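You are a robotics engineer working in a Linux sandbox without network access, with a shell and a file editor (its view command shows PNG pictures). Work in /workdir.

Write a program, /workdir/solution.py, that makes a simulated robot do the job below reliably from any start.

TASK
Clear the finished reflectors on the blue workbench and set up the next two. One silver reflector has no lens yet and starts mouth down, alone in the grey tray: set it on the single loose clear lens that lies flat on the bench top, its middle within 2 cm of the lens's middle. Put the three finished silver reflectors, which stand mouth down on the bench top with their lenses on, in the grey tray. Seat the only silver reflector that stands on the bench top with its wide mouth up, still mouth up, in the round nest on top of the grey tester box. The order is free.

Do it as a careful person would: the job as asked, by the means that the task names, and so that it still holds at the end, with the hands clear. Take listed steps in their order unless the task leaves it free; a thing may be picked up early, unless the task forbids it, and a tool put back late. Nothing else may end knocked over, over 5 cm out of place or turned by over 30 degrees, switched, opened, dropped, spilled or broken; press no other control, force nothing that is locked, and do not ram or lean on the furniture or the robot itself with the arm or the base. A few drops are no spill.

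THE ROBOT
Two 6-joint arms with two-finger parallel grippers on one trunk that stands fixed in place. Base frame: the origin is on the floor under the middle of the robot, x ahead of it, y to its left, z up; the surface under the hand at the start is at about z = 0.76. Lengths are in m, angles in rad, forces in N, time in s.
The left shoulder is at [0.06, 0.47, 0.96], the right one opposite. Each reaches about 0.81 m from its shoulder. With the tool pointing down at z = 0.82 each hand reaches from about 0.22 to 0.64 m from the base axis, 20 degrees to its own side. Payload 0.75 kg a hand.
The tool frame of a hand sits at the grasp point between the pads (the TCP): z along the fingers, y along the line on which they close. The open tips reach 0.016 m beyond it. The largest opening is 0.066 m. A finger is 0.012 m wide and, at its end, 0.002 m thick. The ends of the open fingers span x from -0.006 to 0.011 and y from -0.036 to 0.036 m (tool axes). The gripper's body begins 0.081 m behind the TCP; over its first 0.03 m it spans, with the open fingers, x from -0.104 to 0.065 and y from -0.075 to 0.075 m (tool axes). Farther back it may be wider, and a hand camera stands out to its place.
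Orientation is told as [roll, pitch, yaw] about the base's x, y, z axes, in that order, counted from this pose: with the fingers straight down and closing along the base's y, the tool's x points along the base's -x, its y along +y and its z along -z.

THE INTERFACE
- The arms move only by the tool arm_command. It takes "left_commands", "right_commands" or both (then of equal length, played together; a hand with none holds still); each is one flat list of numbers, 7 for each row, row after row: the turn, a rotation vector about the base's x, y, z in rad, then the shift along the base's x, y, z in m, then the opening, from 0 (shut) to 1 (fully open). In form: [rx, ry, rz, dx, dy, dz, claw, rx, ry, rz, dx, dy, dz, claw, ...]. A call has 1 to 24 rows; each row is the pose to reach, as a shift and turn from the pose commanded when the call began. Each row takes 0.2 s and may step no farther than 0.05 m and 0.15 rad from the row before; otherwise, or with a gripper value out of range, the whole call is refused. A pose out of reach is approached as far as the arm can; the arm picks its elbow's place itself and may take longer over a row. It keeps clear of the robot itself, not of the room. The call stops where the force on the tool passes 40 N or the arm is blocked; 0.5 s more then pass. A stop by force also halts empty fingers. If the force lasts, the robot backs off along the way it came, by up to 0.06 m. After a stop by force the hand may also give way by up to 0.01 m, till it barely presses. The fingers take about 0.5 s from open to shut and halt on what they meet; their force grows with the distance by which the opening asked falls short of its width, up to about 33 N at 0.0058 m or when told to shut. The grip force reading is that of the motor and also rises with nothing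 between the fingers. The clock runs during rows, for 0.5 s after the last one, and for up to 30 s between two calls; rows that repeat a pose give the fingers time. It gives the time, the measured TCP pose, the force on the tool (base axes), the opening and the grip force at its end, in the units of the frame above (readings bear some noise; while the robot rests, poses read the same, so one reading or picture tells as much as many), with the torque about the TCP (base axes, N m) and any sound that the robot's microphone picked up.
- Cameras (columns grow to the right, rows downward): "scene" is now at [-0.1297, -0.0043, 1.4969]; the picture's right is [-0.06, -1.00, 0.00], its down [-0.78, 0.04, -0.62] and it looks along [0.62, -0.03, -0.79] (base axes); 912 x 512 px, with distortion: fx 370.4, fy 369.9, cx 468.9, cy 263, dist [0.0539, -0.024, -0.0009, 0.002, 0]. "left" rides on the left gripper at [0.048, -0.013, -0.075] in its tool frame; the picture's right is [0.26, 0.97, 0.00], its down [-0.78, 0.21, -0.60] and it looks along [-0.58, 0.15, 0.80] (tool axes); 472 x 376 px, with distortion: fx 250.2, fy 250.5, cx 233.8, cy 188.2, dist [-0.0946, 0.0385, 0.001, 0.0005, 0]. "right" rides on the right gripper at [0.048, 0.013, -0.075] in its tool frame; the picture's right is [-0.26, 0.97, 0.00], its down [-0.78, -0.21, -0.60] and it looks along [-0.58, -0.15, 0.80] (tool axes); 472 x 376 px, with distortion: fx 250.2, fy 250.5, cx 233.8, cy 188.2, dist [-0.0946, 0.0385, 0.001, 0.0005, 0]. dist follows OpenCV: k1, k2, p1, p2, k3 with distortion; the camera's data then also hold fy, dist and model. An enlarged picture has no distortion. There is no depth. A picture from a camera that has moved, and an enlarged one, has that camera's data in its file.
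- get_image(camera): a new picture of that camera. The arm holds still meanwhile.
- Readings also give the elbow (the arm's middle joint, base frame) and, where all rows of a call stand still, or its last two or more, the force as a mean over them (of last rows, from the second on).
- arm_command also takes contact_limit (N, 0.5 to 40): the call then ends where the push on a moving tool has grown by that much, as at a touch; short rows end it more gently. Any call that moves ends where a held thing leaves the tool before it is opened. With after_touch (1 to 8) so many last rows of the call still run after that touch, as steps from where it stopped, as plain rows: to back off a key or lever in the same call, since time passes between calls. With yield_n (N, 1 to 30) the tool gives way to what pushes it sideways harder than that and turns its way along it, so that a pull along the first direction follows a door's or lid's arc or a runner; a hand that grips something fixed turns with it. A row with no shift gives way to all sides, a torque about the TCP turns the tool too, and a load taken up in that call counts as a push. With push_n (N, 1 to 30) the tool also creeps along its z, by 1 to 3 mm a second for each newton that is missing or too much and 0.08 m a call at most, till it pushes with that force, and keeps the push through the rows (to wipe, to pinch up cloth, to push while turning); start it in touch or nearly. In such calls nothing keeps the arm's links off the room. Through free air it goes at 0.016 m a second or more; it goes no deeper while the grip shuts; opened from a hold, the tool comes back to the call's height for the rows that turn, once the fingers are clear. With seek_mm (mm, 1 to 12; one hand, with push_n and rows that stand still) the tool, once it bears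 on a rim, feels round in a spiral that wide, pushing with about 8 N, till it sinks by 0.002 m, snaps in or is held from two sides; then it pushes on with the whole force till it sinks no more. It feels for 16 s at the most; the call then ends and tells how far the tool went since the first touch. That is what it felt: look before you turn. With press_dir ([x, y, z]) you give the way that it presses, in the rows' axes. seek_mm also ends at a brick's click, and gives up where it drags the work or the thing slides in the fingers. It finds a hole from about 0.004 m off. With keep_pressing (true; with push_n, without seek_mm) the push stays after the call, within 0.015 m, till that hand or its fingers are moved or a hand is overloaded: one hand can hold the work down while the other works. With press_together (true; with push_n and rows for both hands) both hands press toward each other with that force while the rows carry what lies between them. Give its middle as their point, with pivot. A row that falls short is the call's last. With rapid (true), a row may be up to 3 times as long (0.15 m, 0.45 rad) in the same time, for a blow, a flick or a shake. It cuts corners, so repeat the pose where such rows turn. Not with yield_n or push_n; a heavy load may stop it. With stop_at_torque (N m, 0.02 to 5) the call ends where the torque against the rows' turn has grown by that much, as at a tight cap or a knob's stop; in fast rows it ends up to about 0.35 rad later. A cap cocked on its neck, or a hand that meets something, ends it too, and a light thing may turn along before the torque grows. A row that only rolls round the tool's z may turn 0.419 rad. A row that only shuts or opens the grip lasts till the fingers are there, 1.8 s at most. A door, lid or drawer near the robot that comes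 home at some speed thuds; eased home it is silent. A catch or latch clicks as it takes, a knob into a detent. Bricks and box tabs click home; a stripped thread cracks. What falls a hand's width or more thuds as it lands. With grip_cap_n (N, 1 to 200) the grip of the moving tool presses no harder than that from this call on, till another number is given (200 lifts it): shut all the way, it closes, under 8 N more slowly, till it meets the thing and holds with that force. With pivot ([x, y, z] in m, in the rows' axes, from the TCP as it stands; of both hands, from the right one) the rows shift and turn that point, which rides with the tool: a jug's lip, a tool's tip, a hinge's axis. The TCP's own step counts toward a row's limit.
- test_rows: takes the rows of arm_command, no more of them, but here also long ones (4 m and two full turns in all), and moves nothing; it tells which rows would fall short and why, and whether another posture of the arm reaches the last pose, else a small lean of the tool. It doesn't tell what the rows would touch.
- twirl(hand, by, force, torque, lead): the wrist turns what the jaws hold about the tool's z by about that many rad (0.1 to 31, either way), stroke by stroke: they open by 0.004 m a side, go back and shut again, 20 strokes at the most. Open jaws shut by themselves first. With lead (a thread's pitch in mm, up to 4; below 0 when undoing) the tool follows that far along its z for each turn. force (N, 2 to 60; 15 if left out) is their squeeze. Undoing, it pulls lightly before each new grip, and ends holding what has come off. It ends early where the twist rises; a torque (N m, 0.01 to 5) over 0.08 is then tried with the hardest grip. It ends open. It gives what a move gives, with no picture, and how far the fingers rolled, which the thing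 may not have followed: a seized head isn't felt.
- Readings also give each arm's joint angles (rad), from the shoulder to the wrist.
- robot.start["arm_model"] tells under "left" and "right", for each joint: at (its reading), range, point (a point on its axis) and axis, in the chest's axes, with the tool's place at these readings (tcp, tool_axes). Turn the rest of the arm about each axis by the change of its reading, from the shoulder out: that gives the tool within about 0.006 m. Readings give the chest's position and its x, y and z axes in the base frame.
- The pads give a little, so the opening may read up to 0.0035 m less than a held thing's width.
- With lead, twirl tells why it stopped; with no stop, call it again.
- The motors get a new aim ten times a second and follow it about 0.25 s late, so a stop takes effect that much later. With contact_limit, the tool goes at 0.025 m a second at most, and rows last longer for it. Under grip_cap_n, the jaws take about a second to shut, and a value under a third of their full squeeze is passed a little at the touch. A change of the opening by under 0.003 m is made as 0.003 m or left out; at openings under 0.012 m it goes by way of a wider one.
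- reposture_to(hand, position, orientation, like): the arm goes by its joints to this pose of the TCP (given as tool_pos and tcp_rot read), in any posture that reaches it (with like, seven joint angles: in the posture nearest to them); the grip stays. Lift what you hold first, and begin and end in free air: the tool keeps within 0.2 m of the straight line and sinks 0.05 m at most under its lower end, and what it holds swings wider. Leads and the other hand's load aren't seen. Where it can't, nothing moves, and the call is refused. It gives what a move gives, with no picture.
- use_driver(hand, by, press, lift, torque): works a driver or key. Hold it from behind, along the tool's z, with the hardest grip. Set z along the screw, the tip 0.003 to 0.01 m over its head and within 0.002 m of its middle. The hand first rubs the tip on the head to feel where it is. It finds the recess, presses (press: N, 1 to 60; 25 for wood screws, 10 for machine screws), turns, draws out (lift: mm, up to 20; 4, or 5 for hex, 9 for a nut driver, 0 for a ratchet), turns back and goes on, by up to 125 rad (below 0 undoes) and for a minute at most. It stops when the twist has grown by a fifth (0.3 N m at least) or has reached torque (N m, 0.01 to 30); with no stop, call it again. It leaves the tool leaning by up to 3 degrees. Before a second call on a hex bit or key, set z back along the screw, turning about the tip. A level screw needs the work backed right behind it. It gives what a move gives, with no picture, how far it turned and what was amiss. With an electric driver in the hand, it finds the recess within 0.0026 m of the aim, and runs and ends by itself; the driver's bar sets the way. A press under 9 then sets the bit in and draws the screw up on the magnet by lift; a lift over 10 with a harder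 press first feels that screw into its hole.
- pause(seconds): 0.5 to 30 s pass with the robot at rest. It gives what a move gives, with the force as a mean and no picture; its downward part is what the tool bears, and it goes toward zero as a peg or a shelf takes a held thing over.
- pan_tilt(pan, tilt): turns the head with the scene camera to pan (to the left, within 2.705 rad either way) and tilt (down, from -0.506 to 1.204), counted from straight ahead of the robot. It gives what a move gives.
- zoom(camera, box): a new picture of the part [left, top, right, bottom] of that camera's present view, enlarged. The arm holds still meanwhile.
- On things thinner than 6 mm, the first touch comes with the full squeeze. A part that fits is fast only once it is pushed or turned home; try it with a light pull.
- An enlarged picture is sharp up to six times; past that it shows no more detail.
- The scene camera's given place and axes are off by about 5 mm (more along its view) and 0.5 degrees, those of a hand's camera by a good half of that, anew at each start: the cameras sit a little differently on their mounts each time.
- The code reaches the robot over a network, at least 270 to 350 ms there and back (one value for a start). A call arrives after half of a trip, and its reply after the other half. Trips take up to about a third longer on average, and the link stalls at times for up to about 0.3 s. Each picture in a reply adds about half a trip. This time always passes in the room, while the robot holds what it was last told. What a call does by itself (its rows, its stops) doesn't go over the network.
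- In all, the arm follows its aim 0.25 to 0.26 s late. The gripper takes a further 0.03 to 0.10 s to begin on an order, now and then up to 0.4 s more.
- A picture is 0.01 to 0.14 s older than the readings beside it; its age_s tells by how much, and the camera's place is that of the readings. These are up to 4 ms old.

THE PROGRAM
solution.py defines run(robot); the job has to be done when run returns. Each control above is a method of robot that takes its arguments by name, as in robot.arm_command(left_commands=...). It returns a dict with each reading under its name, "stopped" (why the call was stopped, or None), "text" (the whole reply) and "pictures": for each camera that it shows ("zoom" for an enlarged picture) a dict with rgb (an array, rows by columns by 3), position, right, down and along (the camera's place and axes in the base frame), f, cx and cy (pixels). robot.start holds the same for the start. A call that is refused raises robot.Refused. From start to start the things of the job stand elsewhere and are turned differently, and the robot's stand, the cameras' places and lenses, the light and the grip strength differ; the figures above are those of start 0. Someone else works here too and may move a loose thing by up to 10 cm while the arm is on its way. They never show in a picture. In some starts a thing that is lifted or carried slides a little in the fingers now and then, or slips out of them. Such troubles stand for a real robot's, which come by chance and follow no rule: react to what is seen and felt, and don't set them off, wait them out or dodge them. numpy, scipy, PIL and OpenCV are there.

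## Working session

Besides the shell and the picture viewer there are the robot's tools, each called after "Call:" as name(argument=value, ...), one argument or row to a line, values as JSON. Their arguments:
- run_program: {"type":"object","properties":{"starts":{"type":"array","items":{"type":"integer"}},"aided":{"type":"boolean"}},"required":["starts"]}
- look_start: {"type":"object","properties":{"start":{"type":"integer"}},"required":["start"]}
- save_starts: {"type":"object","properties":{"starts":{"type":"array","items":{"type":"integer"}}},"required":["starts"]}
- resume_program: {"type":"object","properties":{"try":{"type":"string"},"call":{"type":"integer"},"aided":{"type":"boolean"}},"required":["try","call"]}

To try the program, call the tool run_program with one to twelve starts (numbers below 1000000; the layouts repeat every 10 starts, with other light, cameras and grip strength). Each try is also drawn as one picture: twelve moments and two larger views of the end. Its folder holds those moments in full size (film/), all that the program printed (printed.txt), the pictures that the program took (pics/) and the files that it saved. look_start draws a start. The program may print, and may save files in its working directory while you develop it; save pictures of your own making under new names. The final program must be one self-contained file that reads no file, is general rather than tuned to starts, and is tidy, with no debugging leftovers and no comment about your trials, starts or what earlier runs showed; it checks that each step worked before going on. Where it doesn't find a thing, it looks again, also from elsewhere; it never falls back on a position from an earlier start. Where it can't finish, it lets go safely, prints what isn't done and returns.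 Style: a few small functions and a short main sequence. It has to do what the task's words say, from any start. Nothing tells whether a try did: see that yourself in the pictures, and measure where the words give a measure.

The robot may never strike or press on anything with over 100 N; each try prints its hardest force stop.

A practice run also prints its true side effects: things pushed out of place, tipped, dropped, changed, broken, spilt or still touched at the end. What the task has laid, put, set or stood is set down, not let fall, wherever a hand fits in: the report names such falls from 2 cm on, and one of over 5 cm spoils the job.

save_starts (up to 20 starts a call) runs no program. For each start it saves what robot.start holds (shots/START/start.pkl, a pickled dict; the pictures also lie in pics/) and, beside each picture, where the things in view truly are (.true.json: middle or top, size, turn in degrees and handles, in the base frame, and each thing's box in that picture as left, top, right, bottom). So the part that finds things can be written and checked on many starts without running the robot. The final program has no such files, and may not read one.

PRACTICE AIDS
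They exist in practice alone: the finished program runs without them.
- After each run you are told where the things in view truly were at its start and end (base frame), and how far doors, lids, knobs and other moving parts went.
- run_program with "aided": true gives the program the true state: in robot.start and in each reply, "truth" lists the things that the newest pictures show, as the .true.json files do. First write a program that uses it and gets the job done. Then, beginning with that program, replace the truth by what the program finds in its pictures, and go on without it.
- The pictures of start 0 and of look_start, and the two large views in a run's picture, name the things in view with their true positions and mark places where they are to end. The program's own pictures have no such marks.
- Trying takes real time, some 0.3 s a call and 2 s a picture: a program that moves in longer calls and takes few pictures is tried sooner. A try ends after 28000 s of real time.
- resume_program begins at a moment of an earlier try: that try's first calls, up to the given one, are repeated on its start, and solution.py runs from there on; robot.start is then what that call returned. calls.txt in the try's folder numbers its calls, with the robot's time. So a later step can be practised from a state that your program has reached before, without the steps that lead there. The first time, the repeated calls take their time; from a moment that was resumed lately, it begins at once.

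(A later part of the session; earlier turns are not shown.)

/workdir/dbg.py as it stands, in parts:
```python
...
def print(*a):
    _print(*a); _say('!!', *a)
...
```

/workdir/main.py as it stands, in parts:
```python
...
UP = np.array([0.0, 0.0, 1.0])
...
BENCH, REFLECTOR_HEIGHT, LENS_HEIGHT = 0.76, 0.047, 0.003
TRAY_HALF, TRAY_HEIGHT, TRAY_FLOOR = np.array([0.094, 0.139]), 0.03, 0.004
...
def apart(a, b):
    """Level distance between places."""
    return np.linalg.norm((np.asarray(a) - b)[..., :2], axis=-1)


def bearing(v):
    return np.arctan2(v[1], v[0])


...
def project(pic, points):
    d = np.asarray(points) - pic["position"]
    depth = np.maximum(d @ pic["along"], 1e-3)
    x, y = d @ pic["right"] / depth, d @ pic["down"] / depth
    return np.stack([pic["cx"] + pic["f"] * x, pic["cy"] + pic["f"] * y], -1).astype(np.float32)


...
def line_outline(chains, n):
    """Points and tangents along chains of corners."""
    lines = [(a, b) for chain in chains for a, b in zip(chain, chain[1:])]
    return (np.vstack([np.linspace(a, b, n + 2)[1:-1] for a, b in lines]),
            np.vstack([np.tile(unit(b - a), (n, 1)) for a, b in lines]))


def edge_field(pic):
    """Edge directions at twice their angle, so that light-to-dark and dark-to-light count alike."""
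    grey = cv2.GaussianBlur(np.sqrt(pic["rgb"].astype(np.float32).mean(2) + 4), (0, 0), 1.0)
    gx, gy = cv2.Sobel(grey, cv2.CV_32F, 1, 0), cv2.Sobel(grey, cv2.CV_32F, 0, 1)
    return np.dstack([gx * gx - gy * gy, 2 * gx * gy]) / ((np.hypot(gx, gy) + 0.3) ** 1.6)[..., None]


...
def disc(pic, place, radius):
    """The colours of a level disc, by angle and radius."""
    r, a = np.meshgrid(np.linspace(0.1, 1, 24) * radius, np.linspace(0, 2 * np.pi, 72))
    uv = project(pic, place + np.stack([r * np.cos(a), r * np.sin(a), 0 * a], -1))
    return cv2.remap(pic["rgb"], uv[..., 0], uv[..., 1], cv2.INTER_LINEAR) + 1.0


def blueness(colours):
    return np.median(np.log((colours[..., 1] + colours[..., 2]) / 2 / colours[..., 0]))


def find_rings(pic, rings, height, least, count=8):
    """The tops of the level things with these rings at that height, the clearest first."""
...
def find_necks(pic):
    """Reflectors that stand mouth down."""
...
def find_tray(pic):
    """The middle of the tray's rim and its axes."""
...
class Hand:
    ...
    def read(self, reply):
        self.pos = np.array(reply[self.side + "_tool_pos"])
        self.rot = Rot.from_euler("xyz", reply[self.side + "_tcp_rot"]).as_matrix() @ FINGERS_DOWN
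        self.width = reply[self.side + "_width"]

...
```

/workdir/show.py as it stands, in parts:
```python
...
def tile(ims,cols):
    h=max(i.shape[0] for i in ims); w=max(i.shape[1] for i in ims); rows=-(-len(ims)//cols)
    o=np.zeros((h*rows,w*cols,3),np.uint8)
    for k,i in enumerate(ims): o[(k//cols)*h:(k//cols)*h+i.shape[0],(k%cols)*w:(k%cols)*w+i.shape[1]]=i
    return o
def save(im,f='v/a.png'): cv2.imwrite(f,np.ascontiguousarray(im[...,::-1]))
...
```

```bash
cd /workdir && ls && wc -l main.py dbg.py && cat main.py
```

```text
core.py
dbg.py
ex1.py
ex2.py
ex3.py
ex4.py
ex5.py
lib0.py
lv.py
main.py
meas.py
mount.pkl
pics
runs
shots
show.py
solution.py
start0
t1.py
t2.py
t3.py
t4.py
t5.py
t6.py
v
vis.py
  563 main.py
   55 dbg.py
  618 total
"""Clears the finished reflectors into the tray and sets up the next two.

The head camera finds the things by their round edges. A hand camera then measures each reflector
against the fingers, which pinch its wall, because a grip round the cone squeezes it out.
"""
from collections import namedtuple

import cv2
import numpy as np
from scipy.ndimage import maximum_filter
from scipy.optimize import linear_sum_assignment
from scipy.spatial.transform import Rotation as Rot

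# The robot.
UP = np.array([0.0, 0.0, 1.0])
FINGERS_DOWN = np.diag([-1.0, 1.0, -1.0])
SIDE = {"left": 1, "right": -1}
SHOULDER = np.array([0.06, 0.47, 0.96])
PARK = np.array([0.27, 0.40, 1.06])
WRIST_TO_TCP, WRIST_REACH, OPENING = 0.2, 0.594, 0.066
FINGER_TIP = np.array([0.0038, 0.0, 0.0153])
FINGER_CORNERS = np.array([[14.5, 12.8, -12], [9, 0, 15.3], [-1.3, 0, 15.3], [-5.5, 0, -12]]) / 1000

# The things. A ring is (radius, height over the thing's top, arc in view in degrees, samples).
BENCH, REFLECTOR_HEIGHT, LENS_HEIGHT = 0.76, 0.047, 0.003
TRAY_HALF, TRAY_HEIGHT, TRAY_FLOOR = np.array([0.094, 0.139]), 0.03, 0.004
NEST_HEIGHT, NEST_DEPTH = 0.057, 0.012
NECK_RINGS = [(0.015, 0, 360, 24), (0.0132, 0, 360, 40), (0.017, -0.0032, 200, 12),
              (0.0375, -0.045, 200, 36), (0.0353, -0.045, 170, 24)]
MOUTH_RINGS = [(0.0375, 0, 360, 48), (0.035, 0, 360, 48), (0.0132, -0.047, 360, 16)]
NEST_RINGS = [(0.0242, 0, 360, 36), (0.0312, 0, 360, 36), (0.0066, -0.0112, 360, 16), (0.0106, -0.0112, 360, 16)]
LENS_RINGS = [(0.0375, 0, 360, 48), (0.035, 0, 360, 48)]

# How a wall is pinched: its place ahead of the axis, its slope, the jaws' gap on the way in, how deep
# the tips go, and how far they shift ahead meanwhile to keep the inner finger's back off the near edge.
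Pinch = namedtuple("Pinch", "rings wall slope gap depth drift")
BY_NECK = Pinch(NECK_RINGS, 0.0125, np.radians(31), 0.013, 0.010, 0.18)
BY_MOUTH = Pinch(MOUTH_RINGS, -0.0353, np.radians(23.5), 0.022, 0.019, 0.0)


class Trouble(Exception):
    """A step did not work."""


# ---------------------------------------------------------------- geometry

def unit(v):
    return v / np.linalg.norm(v)


def apart(a, b):
    """Level distance between places."""
    return np.linalg.norm((np.asarray(a) - b)[..., :2], axis=-1)


def bearing(v):
    return np.arctan2(v[1], v[0])


def at_height(place, z):
    return np.array([place[0], place[1], z])


def yawed(angle):
    return Rot.from_euler("z", angle).as_matrix()


def tipped(axis, source=UP):
    """The shortest turn that takes source to axis."""
    return Rot.align_vectors([axis], [source])[0].as_matrix()


def attitude(heading, lean):
    """Fingers pointing down and leaning toward the heading, and closing in that upright plane."""
    return Rot.from_euler("ZY", [heading, -lean]).as_matrix() @ FINGERS_DOWN @ yawed(np.pi / 2)


# ---------------------------------------------------------------- fitting outlines to pictures

def project(pic, points):
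    d = np.asarray(points) - pic["position"]
    depth = np.maximum(d @ pic["along"], 1e-3)
    x, y = d @ pic["right"] / depth, d @ pic["down"] / depth
    return np.stack([pic["cx"] + pic["f"] * x, pic["cy"] + pic["f"] * y], -1).astype(np.float32)


def zoom_on(robot, camera, view, point, half_angle):
    """An enlarged picture round a point of the camera's present view."""
    size = np.array(view["rgb"].shape[1::-1])
    half = half_angle * view["f"] * size / size[0]
    middle = np.clip(project(view, point), half, size - half)
    box = np.r_[middle - half, middle + half].astype(int).tolist()
    return robot.zoom(camera=camera, box=box)["pictures"]["zoom"]


def ring_outline(rings, toward):
    """Points and tangents of the rings' arcs that face the camera."""
    points, tangents = [], []
    for radius, height, arc, n in rings:
        a = bearing(toward) + np.radians(arc) * ((np.arange(n) + 0.5) / n - 0.5)
        points.append(np.c_[radius * np.cos(a), radius * np.sin(a), np.full(n, height)])
        tangents.append(np.c_[-np.sin(a), np.cos(a), np.zeros(n)])
    return np.vstack(points), np.vstack(tangents)


def line_outline(chains, n):
    """Points and tangents along chains of corners."""
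    lines = [(a, b) for chain in chains for a, b in zip(chain, chain[1:])]
    return (np.vstack([np.linspace(a, b, n + 2)[1:-1] for a, b in lines]),
            np.vstack([np.tile(unit(b - a), (n, 1)) for a, b in lines]))


def edge_field(pic):
    """Edge directions at twice their angle, so that light-to-dark and dark-to-light count alike."""
    grey = cv2.GaussianBlur(np.sqrt(pic["rgb"].astype(np.float32).mean(2) + 4), (0, 0), 1.0)
    gx, gy = cv2.Sobel(grey, cv2.CV_32F, 1, 0), cv2.Sobel(grey, cv2.CV_32F, 0, 1)
    return np.dstack([gx * gx - gy * gy, 2 * gx * gy]) / ((np.hypot(gx, gy) + 0.3) ** 1.6)[..., None]


def edge_match(pic, field, points, tangents):
    """How well the picture's edges run along each of the points."""
    uv = project(pic, points)
    tx, ty = np.moveaxis(project(pic, points + 1e-3 * tangents) - uv, -1, 0)
    f = cv2.remap(field, uv[..., 0], uv[..., 1], cv2.INTER_LINEAR)
    return (f[..., 0] * (ty * ty - tx * tx) - 2 * f[..., 1] * tx * ty) / (tx * tx + ty * ty + 1e-9)


def fit_outline(pic, outline, place, turn, spread, wobble):
    """Searches round a guessed pose. Gives place, turn and the share of the outline that lies on edges."""
    rng = np.random.default_rng(0)
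    ray = unit(place - pic["position"])
    across = unit(np.cross(ray, UP))
    basis = np.array([across, np.cross(ray, across), ray])
    pixel = np.linalg.norm(place - pic["position"]) / pic["f"]
    prior = np.r_[spread, spread, min(spread, 0.008), wobble] + 1e-9
    field = edge_field(pic)
    tries = rng.standard_normal((4000, 6)) * prior * [1, 1, 0.6, 0.6, 0.6, 0.6]
    for step in 0.0022 * 0.72 ** np.arange(11):
        places, turns = place + tries[:, :3] @ basis, Rot.from_rotvec(tries[:, 3:]).as_matrix() @ turn
        points, tangents = (part @ turns.transpose(0, 2, 1) for part in outline)
        soft = cv2.GaussianBlur(field, (0, 0), max(0.7, 0.8 * step / pixel))
        match = edge_match(pic, soft, points + places[:, None], tangents)
        best = np.argsort(-match.mean(1) * (1 - 0.01 * ((tries / prior) ** 2).sum(1)))[:40]
        noise = rng.standard_normal((800, 6)) * step * np.r_[0.7, 0.7, 2, 250 * prior[3:]]
        tries = np.vstack([tries[best], np.repeat(tries[best], 20, 0) + noise])
    return places[best[:8]].mean(0), turns[best[0]], np.clip(match[best[0]] / 0.8, 0, 1).mean()


def scan_outline(pic, field, outline, height, step, count):
    """The places at that height where the outline matches best, as (match, place)."""
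    ahead = pic["along"] + (pic["right"] * (pic["rgb"].shape[1] / 2 - pic["cx"])) / pic["f"]
    middle = pic["position"][1] + ahead[1] / ahead[2] * (height - pic["position"][2])
    xs, ys = np.arange(0.24, 0.8, step), middle + np.arange(-0.36, 0.36, step)
    grid = np.stack(np.meshgrid(xs, ys, [height], indexing="ij"), -1)[:, :, 0]
    soft = cv2.GaussianBlur(field, (0, 0), 0.5 * step * pic["f"])
    match = np.array([edge_match(pic, soft, row[:, None] + outline[0][::2], outline[1][::2]).mean(1) for row in grid])
    peaks = match == maximum_filter(match, int(0.04 / step))
    return sorted(zip(match[peaks], grid[peaks]), key=lambda peak: -peak[0])[:count]


# ---------------------------------------------------------------- the head camera

def onto_height(pic, place, z):
    ray = place - pic["position"]
    return pic["position"] + ray * (z - pic["position"][2]) / ray[2]


def disc(pic, place, radius):
    """The colours of a level disc, by angle and radius."""
    r, a = np.meshgrid(np.linspace(0.1, 1, 24) * radius, np.linspace(0, 2 * np.pi, 72))
    uv = project(pic, place + np.stack([r * np.cos(a), r * np.sin(a), 0 * a], -1))
    return cv2.remap(pic["rgb"], uv[..., 0], uv[..., 1], cv2.INTER_LINEAR) + 1.0


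def blueness(colours):
    return np.median(np.log((colours[..., 1] + colours[..., 2]) / 2 / colours[..., 0]))


def find_rings(pic, rings, height, least, count=8):
    """The tops of the level things with these rings at that height, the clearest first."""
    found = []
    rough = ring_outline(rings, -pic["along"])
    for _, guess in scan_outline(pic, edge_field(pic), rough, height, 0.003, count):
        outline = ring_outline(rings, pic["position"] - guess)
        place, _, share = fit_outline(pic, outline, guess, np.eye(3), 0.002, [0.005, 0.005, 0])
        if share > least:
            found.append(onto_height(pic, place, height))
    return found


def find_necks(pic):
    """Reflectors that stand mouth down."""
    necks = []
    for place in find_rings(pic, NECK_RINGS, BENCH + 0.05, 0.55, 10):
        outline = ring_outline(NECK_RINGS[:2], UP)
        has_neck = fit_outline(pic, outline, place, np.eye(3), 0.0005, [0, 0, 0])[2] > 0.6
        if has_neck and all(apart(place, other) > 0.05 for other in necks):
            necks.append(place)
    return necks


def find_lens(pic, necks):
    """The clear lens that shows the blue bench through it and has no reflector on it."""
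    bench = blueness(pic["rgb"] + 1.0)
    return next((place for place in find_rings(pic, LENS_RINGS, BENCH + LENS_HEIGHT, 0.6, 10)
                 if blueness(disc(pic, place, 0.03)) > bench - 0.13
                 and all(apart(place, neck) > 0.02 for neck in necks)), None)


def find_mouth(pic, height):
    """The mouth-up reflector, told from the lenses by the facets inside it."""
    return next((place for place in find_rings(pic, MOUTH_RINGS, height, 0.5)
                 if np.median(abs(np.diff(np.log(disc(pic, place, 0.03).mean(2)), axis=0))) > 0.06), None)


def find_nest(pic):
    """The ring with the yellow lamp in it."""
    for place in find_rings(pic, NEST_RINGS, BENCH + NEST_HEIGHT, 0.55):
        red, _, blue = disc(pic, place - 0.0112 * UP, 0.004).mean((0, 1))
        if red > 2 * blue:
            return place
    return None


def find_tray(pic):
    """The middle of the tray's rim and its axes."""
    corners = np.c_[TRAY_HALF * [[1, 1], [1, -1], [-1, -1], [-1, 1], [1, 1]], np.zeros(5)]
    outline, field, height = line_outline([corners], 24), edge_field(pic), BENCH + TRAY_HEIGHT
    guesses = [(*scan_outline(pic, field, [part @ turn.T for part in outline], height, 0.008, 1)[0], turn)
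               for turn in map(yawed, np.radians(np.arange(-90, 90, 6)))]
    _, guess, turn = max(guesses, key=lambda g: g[0])
    place, turn, share = fit_outline(pic, outline, guess, turn, 0.008, [0, 0, 0.04])
    return (onto_height(pic, place, height), turn) if share > 0.6 else None


class Head:
    def __init__(self, robot):
        self.robot = robot
        self.turn(0.0)

    def turn(self, pan):
        self.robot.pan_tilt(pan=pan, tilt=0.9)
        self.view = self.robot.get_image(camera="scene")["pictures"]["scene"]

    def picture(self, y):
        """An enlarged picture of the bench from front to back, round that y."""
        return zoom_on(self.robot, "scene", self.view, [0.47, y, BENCH], 0.41)

    def search(self, finder, y, what):
        """What the finder sees round y; else it looks to both sides of that, with the head turned."""
        for shift in (0.0, -0.15, 0.15, 0.0):
            found = finder(self.picture(y + shift))
            if found is not None:
                return found
            self.turn(0.3 if shift < 0 else -0.3 if shift == 0 else 0.0)
        raise Trouble(f"cannot find {what}")


# ---------------------------------------------------------------- a hand

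class Hand:
    def __init__(self, robot, side):
        self.robot, self.side, self.grip = robot, side, 1.0
        self.mirror = np.array([1, SIDE[side], 1])
        self.shoulder = SHOULDER * self.mirror
        self.read(robot.start)
        self.aim = self.rot
        self.view = robot.start["pictures"][side]
        self.mount = np.array([self.view["position"] - self.pos, *self.axes(self.view)]) @ self.rot
        self.mount_error = np.zeros(3)
        self.sightings = []

    @staticmethod
    def axes(pic):
        return np.array([pic["right"], pic["down"], pic["along"]])

    def read(self, reply):
        self.pos = np.array(reply[self.side + "_tool_pos"])
        self.rot = Rot.from_euler("xyz", reply[self.side + "_tcp_rot"]).as_matrix() @ FINGERS_DOWN
        self.width = reply[self.side + "_width"]

    def step(self, shift, turn=np.zeros(3), pace=0.03, hold=0, **options):
        n = int(np.ceil(max(1, np.linalg.norm(shift) / pace, np.linalg.norm(turn) / 0.12)))
        shares = np.minimum(np.arange(1, n + hold + 1) / n, 1)[:24]
        rows = [[*(turn * share), *(shift * share), self.grip] for share in shares]
        reply = self.robot.arm_command(**{self.side + "_commands": np.ravel(rows).tolist()}, **options)
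        self.read(reply)
        if reply["stopped"]:
            raise Trouble(f"the {self.side} arm was stopped: {reply['stopped']}")

    def move(self, pos, rot=None, within=0.02, tries=5):
        """Goes to a pose; each further try adds what the soft joints have left over."""
        self.aim = self.aim if rot is None else rot
        for _ in range(tries):
            self.step(pos - self.pos, Rot.from_matrix(self.aim @ self.rot.T).as_rotvec())
            if np.linalg.norm(pos - self.pos) < within:
                break

    def creep(self, pos, stride=0.007, within=0.0015):
        """Keeps to a straight line by short, corrected steps."""
        n = int(np.ceil(np.linalg.norm(pos - self.pos) / stride))
        for point in np.linspace(self.pos, pos, n + 1)[1:-1]:
            self.move(point, tries=1)
        self.move(pos, within=within, tries=3)

    def jaws(self, width):
        self.grip = width / OPENING
        self.step(np.zeros(3), hold=2, grip_cap_n=20)

    def holds(self):
        return self.grip == 0 and self.width > 0.0015

    def overreach(self, pos, rot):
        return np.linalg.norm(pos - WRIST_TO_TCP * rot[:, 2] - self.shoulder) - WRIST_REACH

    def park(self):
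        """Goes up, then out of the head camera's view."""
        if self.pos[2] < 0.96:
            self.move(self.pos + (0.98 - self.pos[2]) * (UP - 0.6 * self.rot[:, 2] * [1, 1, 0] / 0.5))
        self.move(PARK * self.mirror, attitude(0, 0))

    def picture(self, point, half_angle=0.5):
        offset, right, down, along = self.mount @ self.rot.T
        view = dict(self.view, position=self.pos + offset, right=right, down=down, along=along)
        pic = zoom_on(self.robot, self.side, view, point, half_angle)
        self.rot = Rot.from_matrix(self.axes(pic).T @ self.mount[1:]).as_matrix()
        self.pos = pic["position"] - self.rot @ self.mount[0]
        return dict(pic, position=pic["position"] - self.rot @ self.mount_error)

    def calibrate(self):
        """Measures where the camera really sits, from the open fingers seen against several backgrounds."""
        fits = []
        for lean in (0.3, 0.6, 0.9):
            self.move(np.array([0.33, 0.2, 1.05]) * self.mirror, attitude(0, lean) @ yawed(-np.pi / 2))
            finger = FINGER_CORNERS + [0, self.width / 2, 0]
            pic = self.picture(self.pos + self.rot @ FINGER_TIP, 0.56)
            outline = line_outline([finger, finger * [1, -1, 1]], 14)
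            place, _, share = fit_outline(pic, outline, self.pos, self.rot, 0.004, [0, 0, 0])
            fits.append((place - self.pos) @ self.rot)
        self.mount_error = np.median(fits, 0)

    def measure(self, rings, top, axis, spread, tilt, least):
        """The top and the axis of a thing near the guess, as the hand's camera sees them."""
        pic = self.picture(top + min(ring[1] for ring in rings) * axis / 3)
        outline = ring_outline(rings, pic["position"] - top)
        top, turn, share = fit_outline(pic, outline, top, tipped(axis), spread, [tilt, tilt, 0])
        if share < least:
            raise Trouble(f"the {self.side} hand does not see the thing where it should be")
        return top, turn[:, 2]

    def own_frame(self, place):
        """A place seen by the head and the true vertical there, in terms of this arm's readings."""
        if not self.sightings:
            return place, UP
        _, offset, axis = min(reversed(self.sightings), key=lambda s: apart(s[0], place))
        return place + offset, axis

    def inspect(self, rings, place, pose_for):
        """Looks at a thing that the head has found, from pose_for(top, axis), and notes the difference."""
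        top, axis = self.own_frame(place)
        pos, rot = pose_for(top, axis)
        self.move(pos + 0.07 * UP - 0.03 * rot[:, 2], rot)
        self.move(pos)
        top, axis = self.measure(rings, top, axis, 0.014, 0.07, 0.6)
        self.sightings.append((place, top - place, axis))
        return top, axis


# ---------------------------------------------------------------- picking up and setting down

def pinch_pose(pinch, top, axis, heading, depth):
    """The tool's pose with the finger tips that deep astride the reflector's wall."""
    rot = tipped(axis) @ attitude(heading, pinch.slope)
    edge = top + tipped(axis) @ yawed(heading) @ [pinch.wall, 0, 0]
    return edge + rot @ ([0, pinch.drift * max(depth, 0), depth] - FINGER_TIP), rot


def pick_heading(hand, pinch, top):
    """Keeps the wrist toward the trunk, away from what stands at the bench's ends, as far as the reach allows."""
    for heading in np.linspace(bearing(top), bearing(top - hand.shoulder), 5):
        if hand.overreach(*pinch_pose(pinch, top, UP, heading, pinch.depth)) < -0.04:
            break
    return heading


def pick(hand, pinch, place):
    """Pinches the reflector that the head saw at that place. Gives its top and axis in the tool's frame."""
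    heading = pick_heading(hand, pinch, place)
    hand.grip = 0.6
    top, axis = hand.inspect(pinch.rings, place, lambda t, a: pinch_pose(pinch, t, a, heading, -0.06))
    hand.grip = pinch.gap / OPENING
    for depth in (-0.022, -0.008):
        hand.move(*pinch_pose(pinch, top, axis, heading, depth), within=0.002)
        top, axis = hand.measure(pinch.rings, top, axis, 0.004, 0.02, 0.45)
    hand.creep(pinch_pose(pinch, top, axis, heading, 0.0)[0], 0.005)
    hand.creep(pinch_pose(pinch, top, axis, heading, pinch.depth)[0], 0.005)
    hand.jaws(0)
    held = (top - hand.pos) @ hand.rot, axis @ hand.rot
    hand.creep(hand.pos + 0.014 * UP, within=0.004)
    return check_hold(hand, pinch, held)


def check_hold(hand, pinch, held):
    """Measures anew how the reflector sits in the fingers."""
    if not hand.holds():
        raise Trouble("the fingers are empty")
    top, axis = hand.measure(pinch.rings, hand.pos + hand.rot @ held[0], hand.rot @ held[1], 0.005, 0.08, 0.35)
    return (top - hand.pos) @ hand.rot, axis @ hand.rot


def holding_pose(hand, pinch, held, top, axis):
    """The tool's pose that stands the held reflector there, tipped a little where the reach needs it."""
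    for extra in np.radians(np.arange(0, 13)):
        heading = bearing(top - hand.shoulder)
        rot = attitude(heading, pinch.slope)
        rot = tipped(axis @ np.eye(3), rot @ held[1]) @ rot
        rot = Rot.from_rotvec(yawed(heading) @ [0, -extra, 0]).as_matrix() @ rot
        pos = top - rot @ held[0]
        if hand.overreach(pos + 0.04 * UP, rot) < 0:
            return pos, rot
    raise Trouble("the place is out of reach")


def way_round(start, goal, obstacles):
    """The point to pass on the shortest way that keeps clear of the obstacles, or None if there is none."""
    grid = np.mgrid[-0.1:0.101:0.02, -0.1:0.101:0.02, 0:1].reshape(3, -1).T
    for via in sorted((start + goal) / 2 + grid, key=lambda p: apart(p, start) + apart(p, goal) + 0.1 * apart(p, (start + goal) / 2)):
        way = np.vstack([np.linspace(start, via, 20), np.linspace(via, goal, 20)])
        if abs(via[1]) <= max(abs(start[1]), abs(goal[1])) and all(apart(way, o).min() > 0.072 for o in obstacles):
            return via
    return None


def carry(hand, pinch, held, start, goal, height, obstacles):
    """Carries the reflector over the goal with its bottom at that height, or over the obstacles if it must."""
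    via = way_round(start, goal, obstacles)
    if via is None:
        via, height = (start + goal) / 2, max(height, BENCH + 0.066)
    z = height + REFLECTOR_HEIGHT
    lifted = hand.own_frame(at_height(start, z))[0] - hand.aim @ held[0]
    hand.creep(at_height(hand.pos, lifted[2]), 0.012, 0.004)
    pos, rot = holding_pose(hand, pinch, held, *hand.own_frame(at_height(goal, z)))
    halfway = Rot.from_matrix([hand.aim, rot]).mean().as_matrix()
    hand.move(hand.own_frame(at_height(via, z))[0] - halfway @ held[0], halfway)
    hand.move(pos, rot, within=0.005)
    return check_hold(hand, pinch, held)


def set_down(hand, pinch, held, goal):
    """Lowers the reflector till its bottom bears at the goal, and lets go."""
    pos, rot = holding_pose(hand, pinch, held, *hand.own_frame(goal + REFLECTOR_HEIGHT * UP))
    hand.move(at_height(pos, hand.pos[2]), rot, within=0.002)
    hand.creep(pos + 0.004 * UP, within=0.002)
    if not hand.holds():
        raise Trouble("the fingers are empty")
    for _ in range(3):
        hand.step(-0.003 * UP)
    let_go(hand, pinch)


def let_go(hand, pinch):
    hand.jaws(pinch.gap)
    hand.creep(hand.pos - hand.aim @ [0, pinch.drift, 1] * (pinch.depth + 0.012), within=0.005)
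    hand.move(hand.pos - 0.04 * hand.aim[:, 2])


def transfer(hand, pinch, place, goal, height, obstacles, look_again=lambda: None):
    """Moves one reflector and parks the hand. Gives the goal, which may have been moved meanwhile."""
    try:
        held = pick(hand, pinch, place)
        held = carry(hand, pinch, held, place, goal, height, obstacles)
        moved = look_again()
        if moved is not None and apart(moved, goal) > 0.005:
            held, goal = carry(hand, pinch, held, goal, moved, height, obstacles), moved
        set_down(hand, pinch, held, goal)
    except Trouble as trouble:
        print(f"Trying again: {trouble}.")
        if hand.holds():
            hand.step(-(hand.pos[2] - BENCH - 0.05) * UP, contact_limit=10)
        let_go(hand, pinch)
    hand.park()
    return goal


# ---------------------------------------------------------------- the job

def in_tray(tray, place):
    return (abs((place - tray[0]) @ tray[1])[:2] < TRAY_HALF - 0.025).all()


def tray_spot(hand, tray, necks, count):
    """Packs that many more reflectors as near to the arm as they fit; gives the farthest of their spots."""
    grid = np.mgrid[-1:1:19j, -1:1:37j, 0:1].reshape(3, -1).T * np.r_[TRAY_HALF - 0.051, 0]
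    spots, spot = at_height(tray[0], BENCH + TRAY_FLOOR) + grid @ tray[1].T, None
    for neck in necks:
        spots = spots[apart(spots, neck) > 0.082]
    while count and len(spots):
        spot = spots[np.argmin(apart(spots, hand.shoulder))]
        spots, count = spots[apart(spots, spot) > 0.084], count - 1
    return spot


def survey(pic):
    tray, necks = find_tray(pic), find_necks(pic)
    return (tray, necks, find_lens(pic, necks)) if tray and len(necks) == 4 else None


def clear_bench(head, hand):
    """Sets the bare reflector on the lens and the finished ones in the tray."""
    known = lens = None
    for _ in range(12):
        tray, necks, loose = head.search(survey, 0.14, "the tray and four standing reflectors")
        if known is None:
            necks.sort(key=lambda neck: apart(neck, tray[0]))
        else:
            necks = [necks[i] for i in linear_sum_assignment(np.sqrt(apart(np.array(known)[:, None], necks)))[1]]
        known, lens = list(necks), lens if loose is None else loose
        if lens is None:
            lens = head.search(lambda pic: find_lens(pic, necks), 0.1, "the loose lens")
        waiting = [i for i in (1, 2, 3) if not in_tray(tray, necks[i])]
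        if apart(necks[0], lens) > 0.008:
            lens = transfer(hand, BY_NECK, necks[0], lens, BENCH + 0.043, necks[1:],
                            lambda: find_lens(head.picture(0.14), necks[1:]))
            known[0] = lens
        elif waiting:
            i = min(waiting, key=lambda k: apart(necks[k], tray[0]))
            others = necks[:i] + necks[i + 1:]
            spot = tray_spot(hand, tray, others, len(waiting))
            known[i] = transfer(hand, BY_NECK, necks[i] , spot, BENCH + 0.043, others)
        else:
            return
    raise Trouble("too many tries")


def seat_in_nest(head, hand):
    """Seats the mouth-up reflector in the tester's nest."""
    nest = head.search(find_nest, -0.2, "the tester's nest")
    floor = nest - NEST_DEPTH * UP
    heading = bearing(nest - hand.shoulder)
    for _ in range(5):
        pic = head.picture(-0.2)
        seated = find_mouth(pic, floor[2] + REFLECTOR_HEIGHT)
        if seated is not None and apart(seated, nest) < 0.008:
            return
        hand.grip = 1.0
        hand.inspect(NEST_RINGS, nest, lambda t, a: pinch_pose(BY_MOUTH, t + 0.035 * UP, a, heading, -0.005))
        hand.park()
        place = head.search(lambda pic: find_mouth(pic, BENCH + REFLECTOR_HEIGHT), -0.2, "the mouth-up reflector")
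        transfer(hand, BY_MOUTH, place, floor, nest[2] + 0.012, [])
    raise Trouble("too many tries")


def run(robot):
    left, right = Hand(robot, "left"), Hand(robot, "right")
    for hand in (left, right):
        hand.calibrate()
        hand.park()
    head = Head(robot)
    for job, hand in ((clear_bench, left), (seat_in_nest, right)):
        try:
            job(head, hand)
        except Trouble as trouble:
            print(f"Not done: {job.__doc__} ({trouble})")
```

```bash
cd /workdir && cat dbg.py && cat t6.py && cat lv.py && cat show.py
```

```text
# ======== DEV HOOKS
import pickle, sys, traceback
LOG, TXT = [], []
def _mm(v): return ' '.join('%.1f' % x for x in np.asarray(v, float).ravel() * 1e3)
def _say(*a): TXT.append(' '.join(str(x) for x in a))
_print = print
def print(*a):
    _print(*a); _say('!!', *a)
_fit = fit_outline
def fit_outline(pic, outline, place, turn, spread, wobble):
    r = _fit(pic, outline, place, turn, spread, wobble)
    if pic['rgb'].shape[1] < 600:
        LOG.append(dict(pic=pic, pts=r[0] + outline[0] @ r[1].T, score=r[2], guess=place, turn=turn, spread=spread, wobble=wobble, n=len(outline[0])))
        _say('   fit#%d' % (len(LOG) - 1), 'share %.2f' % r[2], 'd', _mm(r[0] - place), 'axis', np.round(np.degrees(r[1][:2, 2]), 1))
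    return r
def _wrap(obj, name, show):
    f = getattr(obj, name) if not isinstance(obj, dict) else obj[name]
    def g(*a, **k):
        r = f(*a, **k); _say(name, show(r, *a, **k)); return r
    obj.__setitem__(name, g) if isinstance(obj, dict) else setattr(obj, name, g)
_G = globals(); _N = [0]; SCENES = []
def _held(r, hand, pinch, *a, **k):
    T = tipped(r[1], -np.array([0, 0, 1.])); e = r[0] + T @ np.array([0, pinch.wall, 0]) - FINGER_TIP
    return 'edge %s axis %s w %.1f' % (_mm(e), np.round(np.degrees([np.arctan2(r[1][0], -r[1][2]), np.arctan2(r[1][1], -r[1][2]) - pinch.slope]), 1), hand.width * 1e3)
_wrap(_G, 'check_hold', _held)
_wrap(Hand, 'calibrate', lambda r, h: _mm(h.mount_error))
_wrap(Hand, 'inspect', lambda r, h, rings, place, *a: 'at %s offset %s' % (_mm(place), _mm(r[0] - place)))
_wrap(Hand, 'creep', lambda r, h, pos, *a, **k: 'call %d at %s err %s w %.1f f %s' % (_N[0], _mm(h.pos), _mm(pos - h.pos), h.width * 1e3, h.force))
_wrap(Hand, 'jaws', lambda r, h, w: 'call %d at %s w %.1f f %s' % (_N[0], _mm(h.pos), h.width * 1e3, h.force))
_wrap(_G, 'survey', lambda r, pic: None if r is None else 'tray %s yaw %.1f necks %s lens %s' % (_mm(r[0][0][:2]), np.degrees(bearing(r[0][1][:, 0])), [_mm(n[:2]) for n in r[1]], None if r[2] is None else _mm(r[2][:2])))
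_wrap(_G, 'find_mouth', lambda r, pic, h: '%.3f %s' % (h, None if r is None else _mm(r)))
_wrap(_G, 'transfer', lambda r, hand, pinch, place, *a, **k: 'call %d %s -> %s' % (_N[0], _mm(place), _mm(r)))
_wrap(Head, 'picture', lambda r, *a: (SCENES.append(r), 'scene#%d call %d' % (len(SCENES) - 1, _N[0]))[1])
_read = Hand.read
def _rd(self, reply):
    _read(self, reply); self.force = reply[self.side + '_ft_force']
    extra = [l for l in reply['text'].split('\n') if not l.startswith(('t:', 'left_', 'right_', 'chest', 'head', 'left joints', 'right joints'))]
    if extra: _say('   TEXT call', _N[0], extra)
    STEPS.append((_N[0], self.side, reply['t'], self.pos, self.width, self.force, reply[self.side + '_joint angles']))
STEPS = []; Hand.read = _rd
class _Count:
    def __init__(s, r): s._r = r
    def __getattr__(s, k):
        v = getattr(s._r, k)
        if k in ('start', 'Refused'): return v
        def g(*a, **kw):
            _N[0] += 1; return v(*a, **kw)
        return g
_run = run
def run(robot):
    try: _run(_Count(robot))
    finally:
        open('dbg.txt', 'w').write('\n'.join(TXT) + '\n'); pickle.dump(LOG, open('log.pkl', 'wb')); pickle.dump((SCENES, STEPS), open('scenes.pkl', 'wb'))
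import pickle,time,numpy as np, main as M
from show import things
f=M.fit_outline; S=[]
def g(pic,outline,*a):
    r=f(pic,outline,*a); S.append((len(outline[0]),round(float(r[2]),2))); return r
M.fit_outline=g
for s in range(0,10):
    log=pickle.load(open(f'runs/004_start{s}/log.pkl','rb')); t=time.time(); S.clear()
    r=M.survey(log['zl']['pic']); t1=time.time()-t
    m=M.find_mouth(log['zr']['pic'],.807); n=M.find_nest(log['zr']['pic'])
    print(s,round(t1,1),np.round(r[0][0][:2],3),round(np.degrees(M.bearing(r[0][1][:,0])),1),len(r[1]),np.round(r[2][:2],3),np.round(m[:2],3),np.round(n[:2],3))
    if s in(0,5):
        for k in dict.fromkeys(k for k,_ in S): print('   ',k,[v for a,v in S if a==k])
import sys,pickle,cv2,numpy as np
from core import project
from show import tile,save
def overlay(e,size=None):
    im=np.clip((e['pic']['rgb']/255.)**.75*255,0,255).astype(np.uint8)
    for u,v in project(e['pic'],e['pts']):
        if abs(u)<5000 and abs(v)<5000: cv2.circle(im,(int(round(u)),int(round(v))),1,(255,0,0),-1)
    return im
if __name__=='__main__':
    L=pickle.load(open(sys.argv[1]+'/log.pkl','rb')); ims=[]
    for i in eval(sys.argv[2]):
        im=overlay(L[i]); cv2.putText(im,f"{i} {L[i]['score']:.2f}",(5,20),0,.7,(255,255,0),2); ims.append(im if im.shape[1]<500 else cv2.resize(im,(667,376),interpolation=cv2.INTER_AREA)[:,97:569])
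    save(tile(ims,int(sys.argv[3]) if len(sys.argv)>3 else 3))
import pickle,cv2,numpy as np,sys
from lib0 import *
def circ(c,r,z,n=90):
    a=np.linspace(0,2*np.pi,n,endpoint=False); return np.stack([c[0]+r*np.cos(a),c[1]+r*np.sin(a),np.full(n,z)],-1)
def dots(im,uv,col):
    for u,v in uv:
        if 0<=u<im.shape[1]-1 and 0<=v<im.shape[0]-1: im[int(round(v)),int(round(u))]=col
def tile(ims,cols):
    h=max(i.shape[0] for i in ims); w=max(i.shape[1] for i in ims); rows=-(-len(ims)//cols)
    o=np.zeros((h*rows,w*cols,3),np.uint8)
    for k,i in enumerate(ims): o[(k//cols)*h:(k//cols)*h+i.shape[0],(k%cols)*w:(k%cols)*w+i.shape[1]]=i
    return o
def save(im,f='v/a.png'): cv2.imwrite(f,np.ascontiguousarray(im[...,::-1]))
def things(e):
    T=e['truth']; return (T['things'] if isinstance(T,dict) else T) or []
```

```bash
cd /workdir && cat > t7.py <<'EOF'
import pickle,numpy as np,cv2, main as M
from show import tile,save
ims=[]
for s in (0,1,2,3,6,7):
    log=pickle.load(open(f'runs/004_start{s}/log.pkl','rb')); pic=log['zl']['pic']
    c=M.project(pic,np.array([0.62,0.07,0.78])).astype(int)
    im=pic['rgb'][max(0,c[1]-85):c[1]+85,c[0]-190:c[0]+190]
    ims.append(cv2.resize(im,None,fx=2,fy=2,interpolation=cv2.INTER_CUBIC))
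save(tile(ims,2))
EOF
python t7.py
```

```text
(no output)
```

View /workdir/v/a.png

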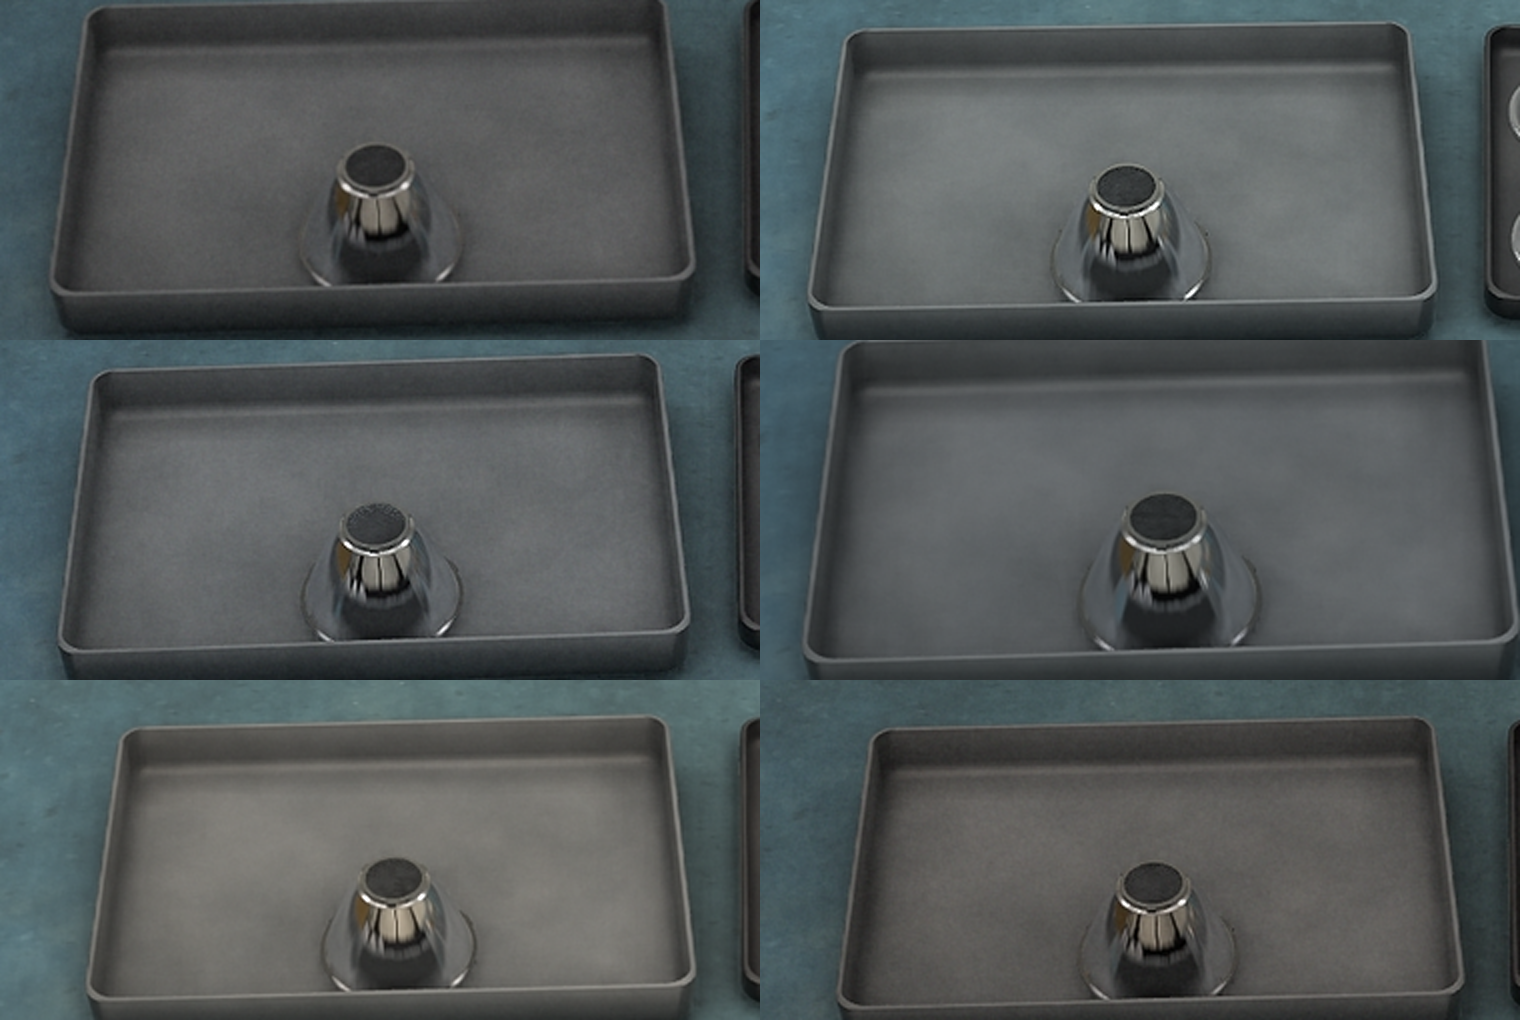

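```bash
cd /workdir && python - <<'EOF'
import re
s=open('main.py').read()
s=s.replace('''    outline, field, height = line_outline([corners], 24), edge_field(pic), BENCH + TRAY_HEIGHT
''','''    foot = corners * 0.98 - (TRAY_HEIGHT - 0.002) * UP
    outline, field, height = line_outline([corners, foot[:2], foot[2:4]], 24), edge_field(pic), BENCH + TRAY_HEIGHT
''')
open('main.py','w').write(s)
EOF
cat > t8.py <<'EOF'
import pickle,time,numpy as np, main as M
f=M.fit_outline; S=[]
def g(pic,outline,*a):
    r=f(pic,outline,*a); S.append((len(outline[0]),round(float(r[2]),2))); return r
M.fit_outline=g
for s in range(0,10):
    log=pickle.load(open(f'runs/004_start{s}/log.pkl','rb')); t=time.time(); S.clear(); pic=log['zl']['pic']
    r=M.find_tray(pic); t1=time.time()-t
    print(s,round(t1,1),None if r is None else (np.round(r[0][:2],3),round(np.degrees(M.bearing(r[1][:,0])),1)),S)
    necks=M.find_necks(pic)
    b0=M.blueness(pic['rgb']+1.); b1=M.blueness(np.median(pic['rgb'],(0,1))+1.)
    for p in M.find_rings(pic,M.LENS_RINGS,.763,.6,10):
        if all(M.apart(p,n)>.02 for n in necks):
            r,a=np.meshgrid(np.linspace(.042,.05,4),np.linspace(0,2*np.pi,72))
            d=M.disc(pic,p,.05)
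            print('     ',np.round(p[:2],3),'in %.2f  ring %.2f  b0 %.2f b1 %.2f'%(M.blueness(d[:,:13]),M.blueness(d[:,20:]),b0,b1),'lum in %.0f ring %.0f'%(np.median(d[:,:13]),np.median(d[:,20:])))
EOF
python t8.py
```

```text
0 0.8 (array([0.631, 0.072]), np.float64(1.9)) [(144, 0.88)]
      [ 0.606 -0.147] in -0.01  ring -0.01  b0 0.20 b1 0.21 lum in 78 ring 45
      [ 0.696 -0.151] in -0.01  ring -0.02  b0 0.20 b1 0.21 lum in 77 ring 51
      [0.425 0.055] in 0.13  ring 0.25  b0 0.20 b1 0.21 lum in 97 ring 92
1 0.7 (array([0.617, 0.076]), np.float64(1.5)) [(144, 0.91)]
      [ 0.591 -0.14 ] in 0.03  ring 0.03  b0 0.24 b1 0.25 lum in 101 ring 58
      [ 0.678 -0.144] in 0.03  ring 0.02  b0 0.24 b1 0.25 lum in 101 ring 65
      [0.465 0.093] in 0.19  ring 0.29  b0 0.24 b1 0.25 lum in 114 ring 108
      [ 0.395 -0.089] in 0.01  ring 0.02  b0 0.24 b1 0.25 lum in 240 ring 188
2 0.8 (array([0.619, 0.071]), np.float64(2.4)) [(144, 0.9)]
      [ 0.597 -0.145] in 0.02  ring 0.02  b0 0.23 b1 0.24 lum in 90 ring 53
      [ 0.686 -0.148] in 0.02  ring 0.01  b0 0.23 b1 0.24 lum in 90 ring 59
      [0.339 0.066] in 0.15  ring 0.25  b0 0.23 b1 0.24 lum in 111 ring 110
      [ 0.4   -0.095] in 0.01  ring 0.02  b0 0.23 b1 0.24 lum in 228 ring 171
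3 0.8 (array([0.625, 0.06 ]), np.float64(2.1)) [(144, 0.95)]
      [ 0.69  -0.163] in 0.03  ring 0.03  b0 0.28 b1 0.27 lum in 86 ring 54
      [ 0.6   -0.158] in 0.03  ring 0.04  b0 0.28 b1 0.27 lum in 87 ring 46
      [0.433 0.055] in 0.20  ring 0.31  b0 0.28 b1 0.27 lum in 101 ring 101
4 1.0 (array([0.621, 0.071]), np.float64(1.7)) [(144, 0.92)]
      [ 0.595 -0.146] in 0.05  ring 0.06  b0 0.29 b1 0.29 lum in 73 ring 39
      [ 0.684 -0.15 ] in 0.05  ring 0.06  b0 0.29 b1 0.29 lum in 73 ring 45
      [0.442 0.065] in 0.23  ring 0.34  b0 0.29 b1 0.29 lum in 85 ring 86
5 1.2 (array([0.612, 0.066]), np.float64(1.9)) [(144, 0.94)]
      [ 0.588 -0.149] in -0.06  ring -0.07  b0 0.18 b1 0.16 lum in 81 ring 46
      [ 0.676 -0.153] in -0.06  ring -0.07  b0 0.18 b1 0.16 lum in 81 ring 52
      [0.46  0.083] in 0.12  ring 0.21  b0 0.18 b1 0.16 lum in 92 ring 89
      [ 0.378 -0.095] in -0.06  ring -0.06  b0 0.18 b1 0.16 lum in 190 ring 155
6 1.1 (array([0.608, 0.062]), np.float64(1.7)) [(144, 0.94)]
      [ 0.584 -0.155] in -0.06  ring -0.05  b0 0.16 b1 0.16 lum in 106 ring 57
      [ 0.673 -0.159] in -0.06  ring -0.06  b0 0.16 b1 0.16 lum in 105 ring 65
      [0.438 0.052] in 0.13  ring 0.21  b0 0.16 b1 0.16 lum in 114 ring 117
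7 1.0 (array([0.607, 0.062]), np.float64(1.8)) [(144, 0.92)]
      [ 0.582 -0.155] in -0.05  ring -0.06  b0 0.17 b1 0.17 lum in 78 ring 43
      [ 0.67  -0.159] in -0.05  ring -0.06  b0 0.17 b1 0.17 lum in 77 ring 49
      [0.455 0.078] in 0.11  ring 0.21  b0 0.17 b1 0.17 lum in 90 ring 84
8 1.0 (array([0.623, 0.062]), np.float64(1.9)) [(144, 0.95)]
      [ 0.598 -0.155] in 0.00  ring 0.00  b0 0.22 b1 0.23 lum in 89 ring 49
      [ 0.687 -0.159] in 0.00  ring 0.00  b0 0.22 b1 0.23 lum in 89 ring 56
      [0.462 0.06 ] in 0.18  ring 0.27  b0 0.22 b1 0.23 lum in 99 ring 100
9 1.1 (array([0.617, 0.066]), np.float64(1.4)) [(144, 0.9)]
      [ 0.59  -0.151] in 0.09  ring 0.10  b0 0.32 b1 0.33 lum in 89 ring 48
      [ 0.678 -0.156] in 0.09  ring 0.10  b0 0.32 b1 0.33 lum in 89 ring 55
      [0.386 0.061] in 0.24  ring 0.35  b0 0.32 b1 0.33 lum in 102 ring 103
      [ 0.392 -0.088] in 0.07  ring 0.08  b0 0.32 b1 0.33 lum in 216 ring 166
```

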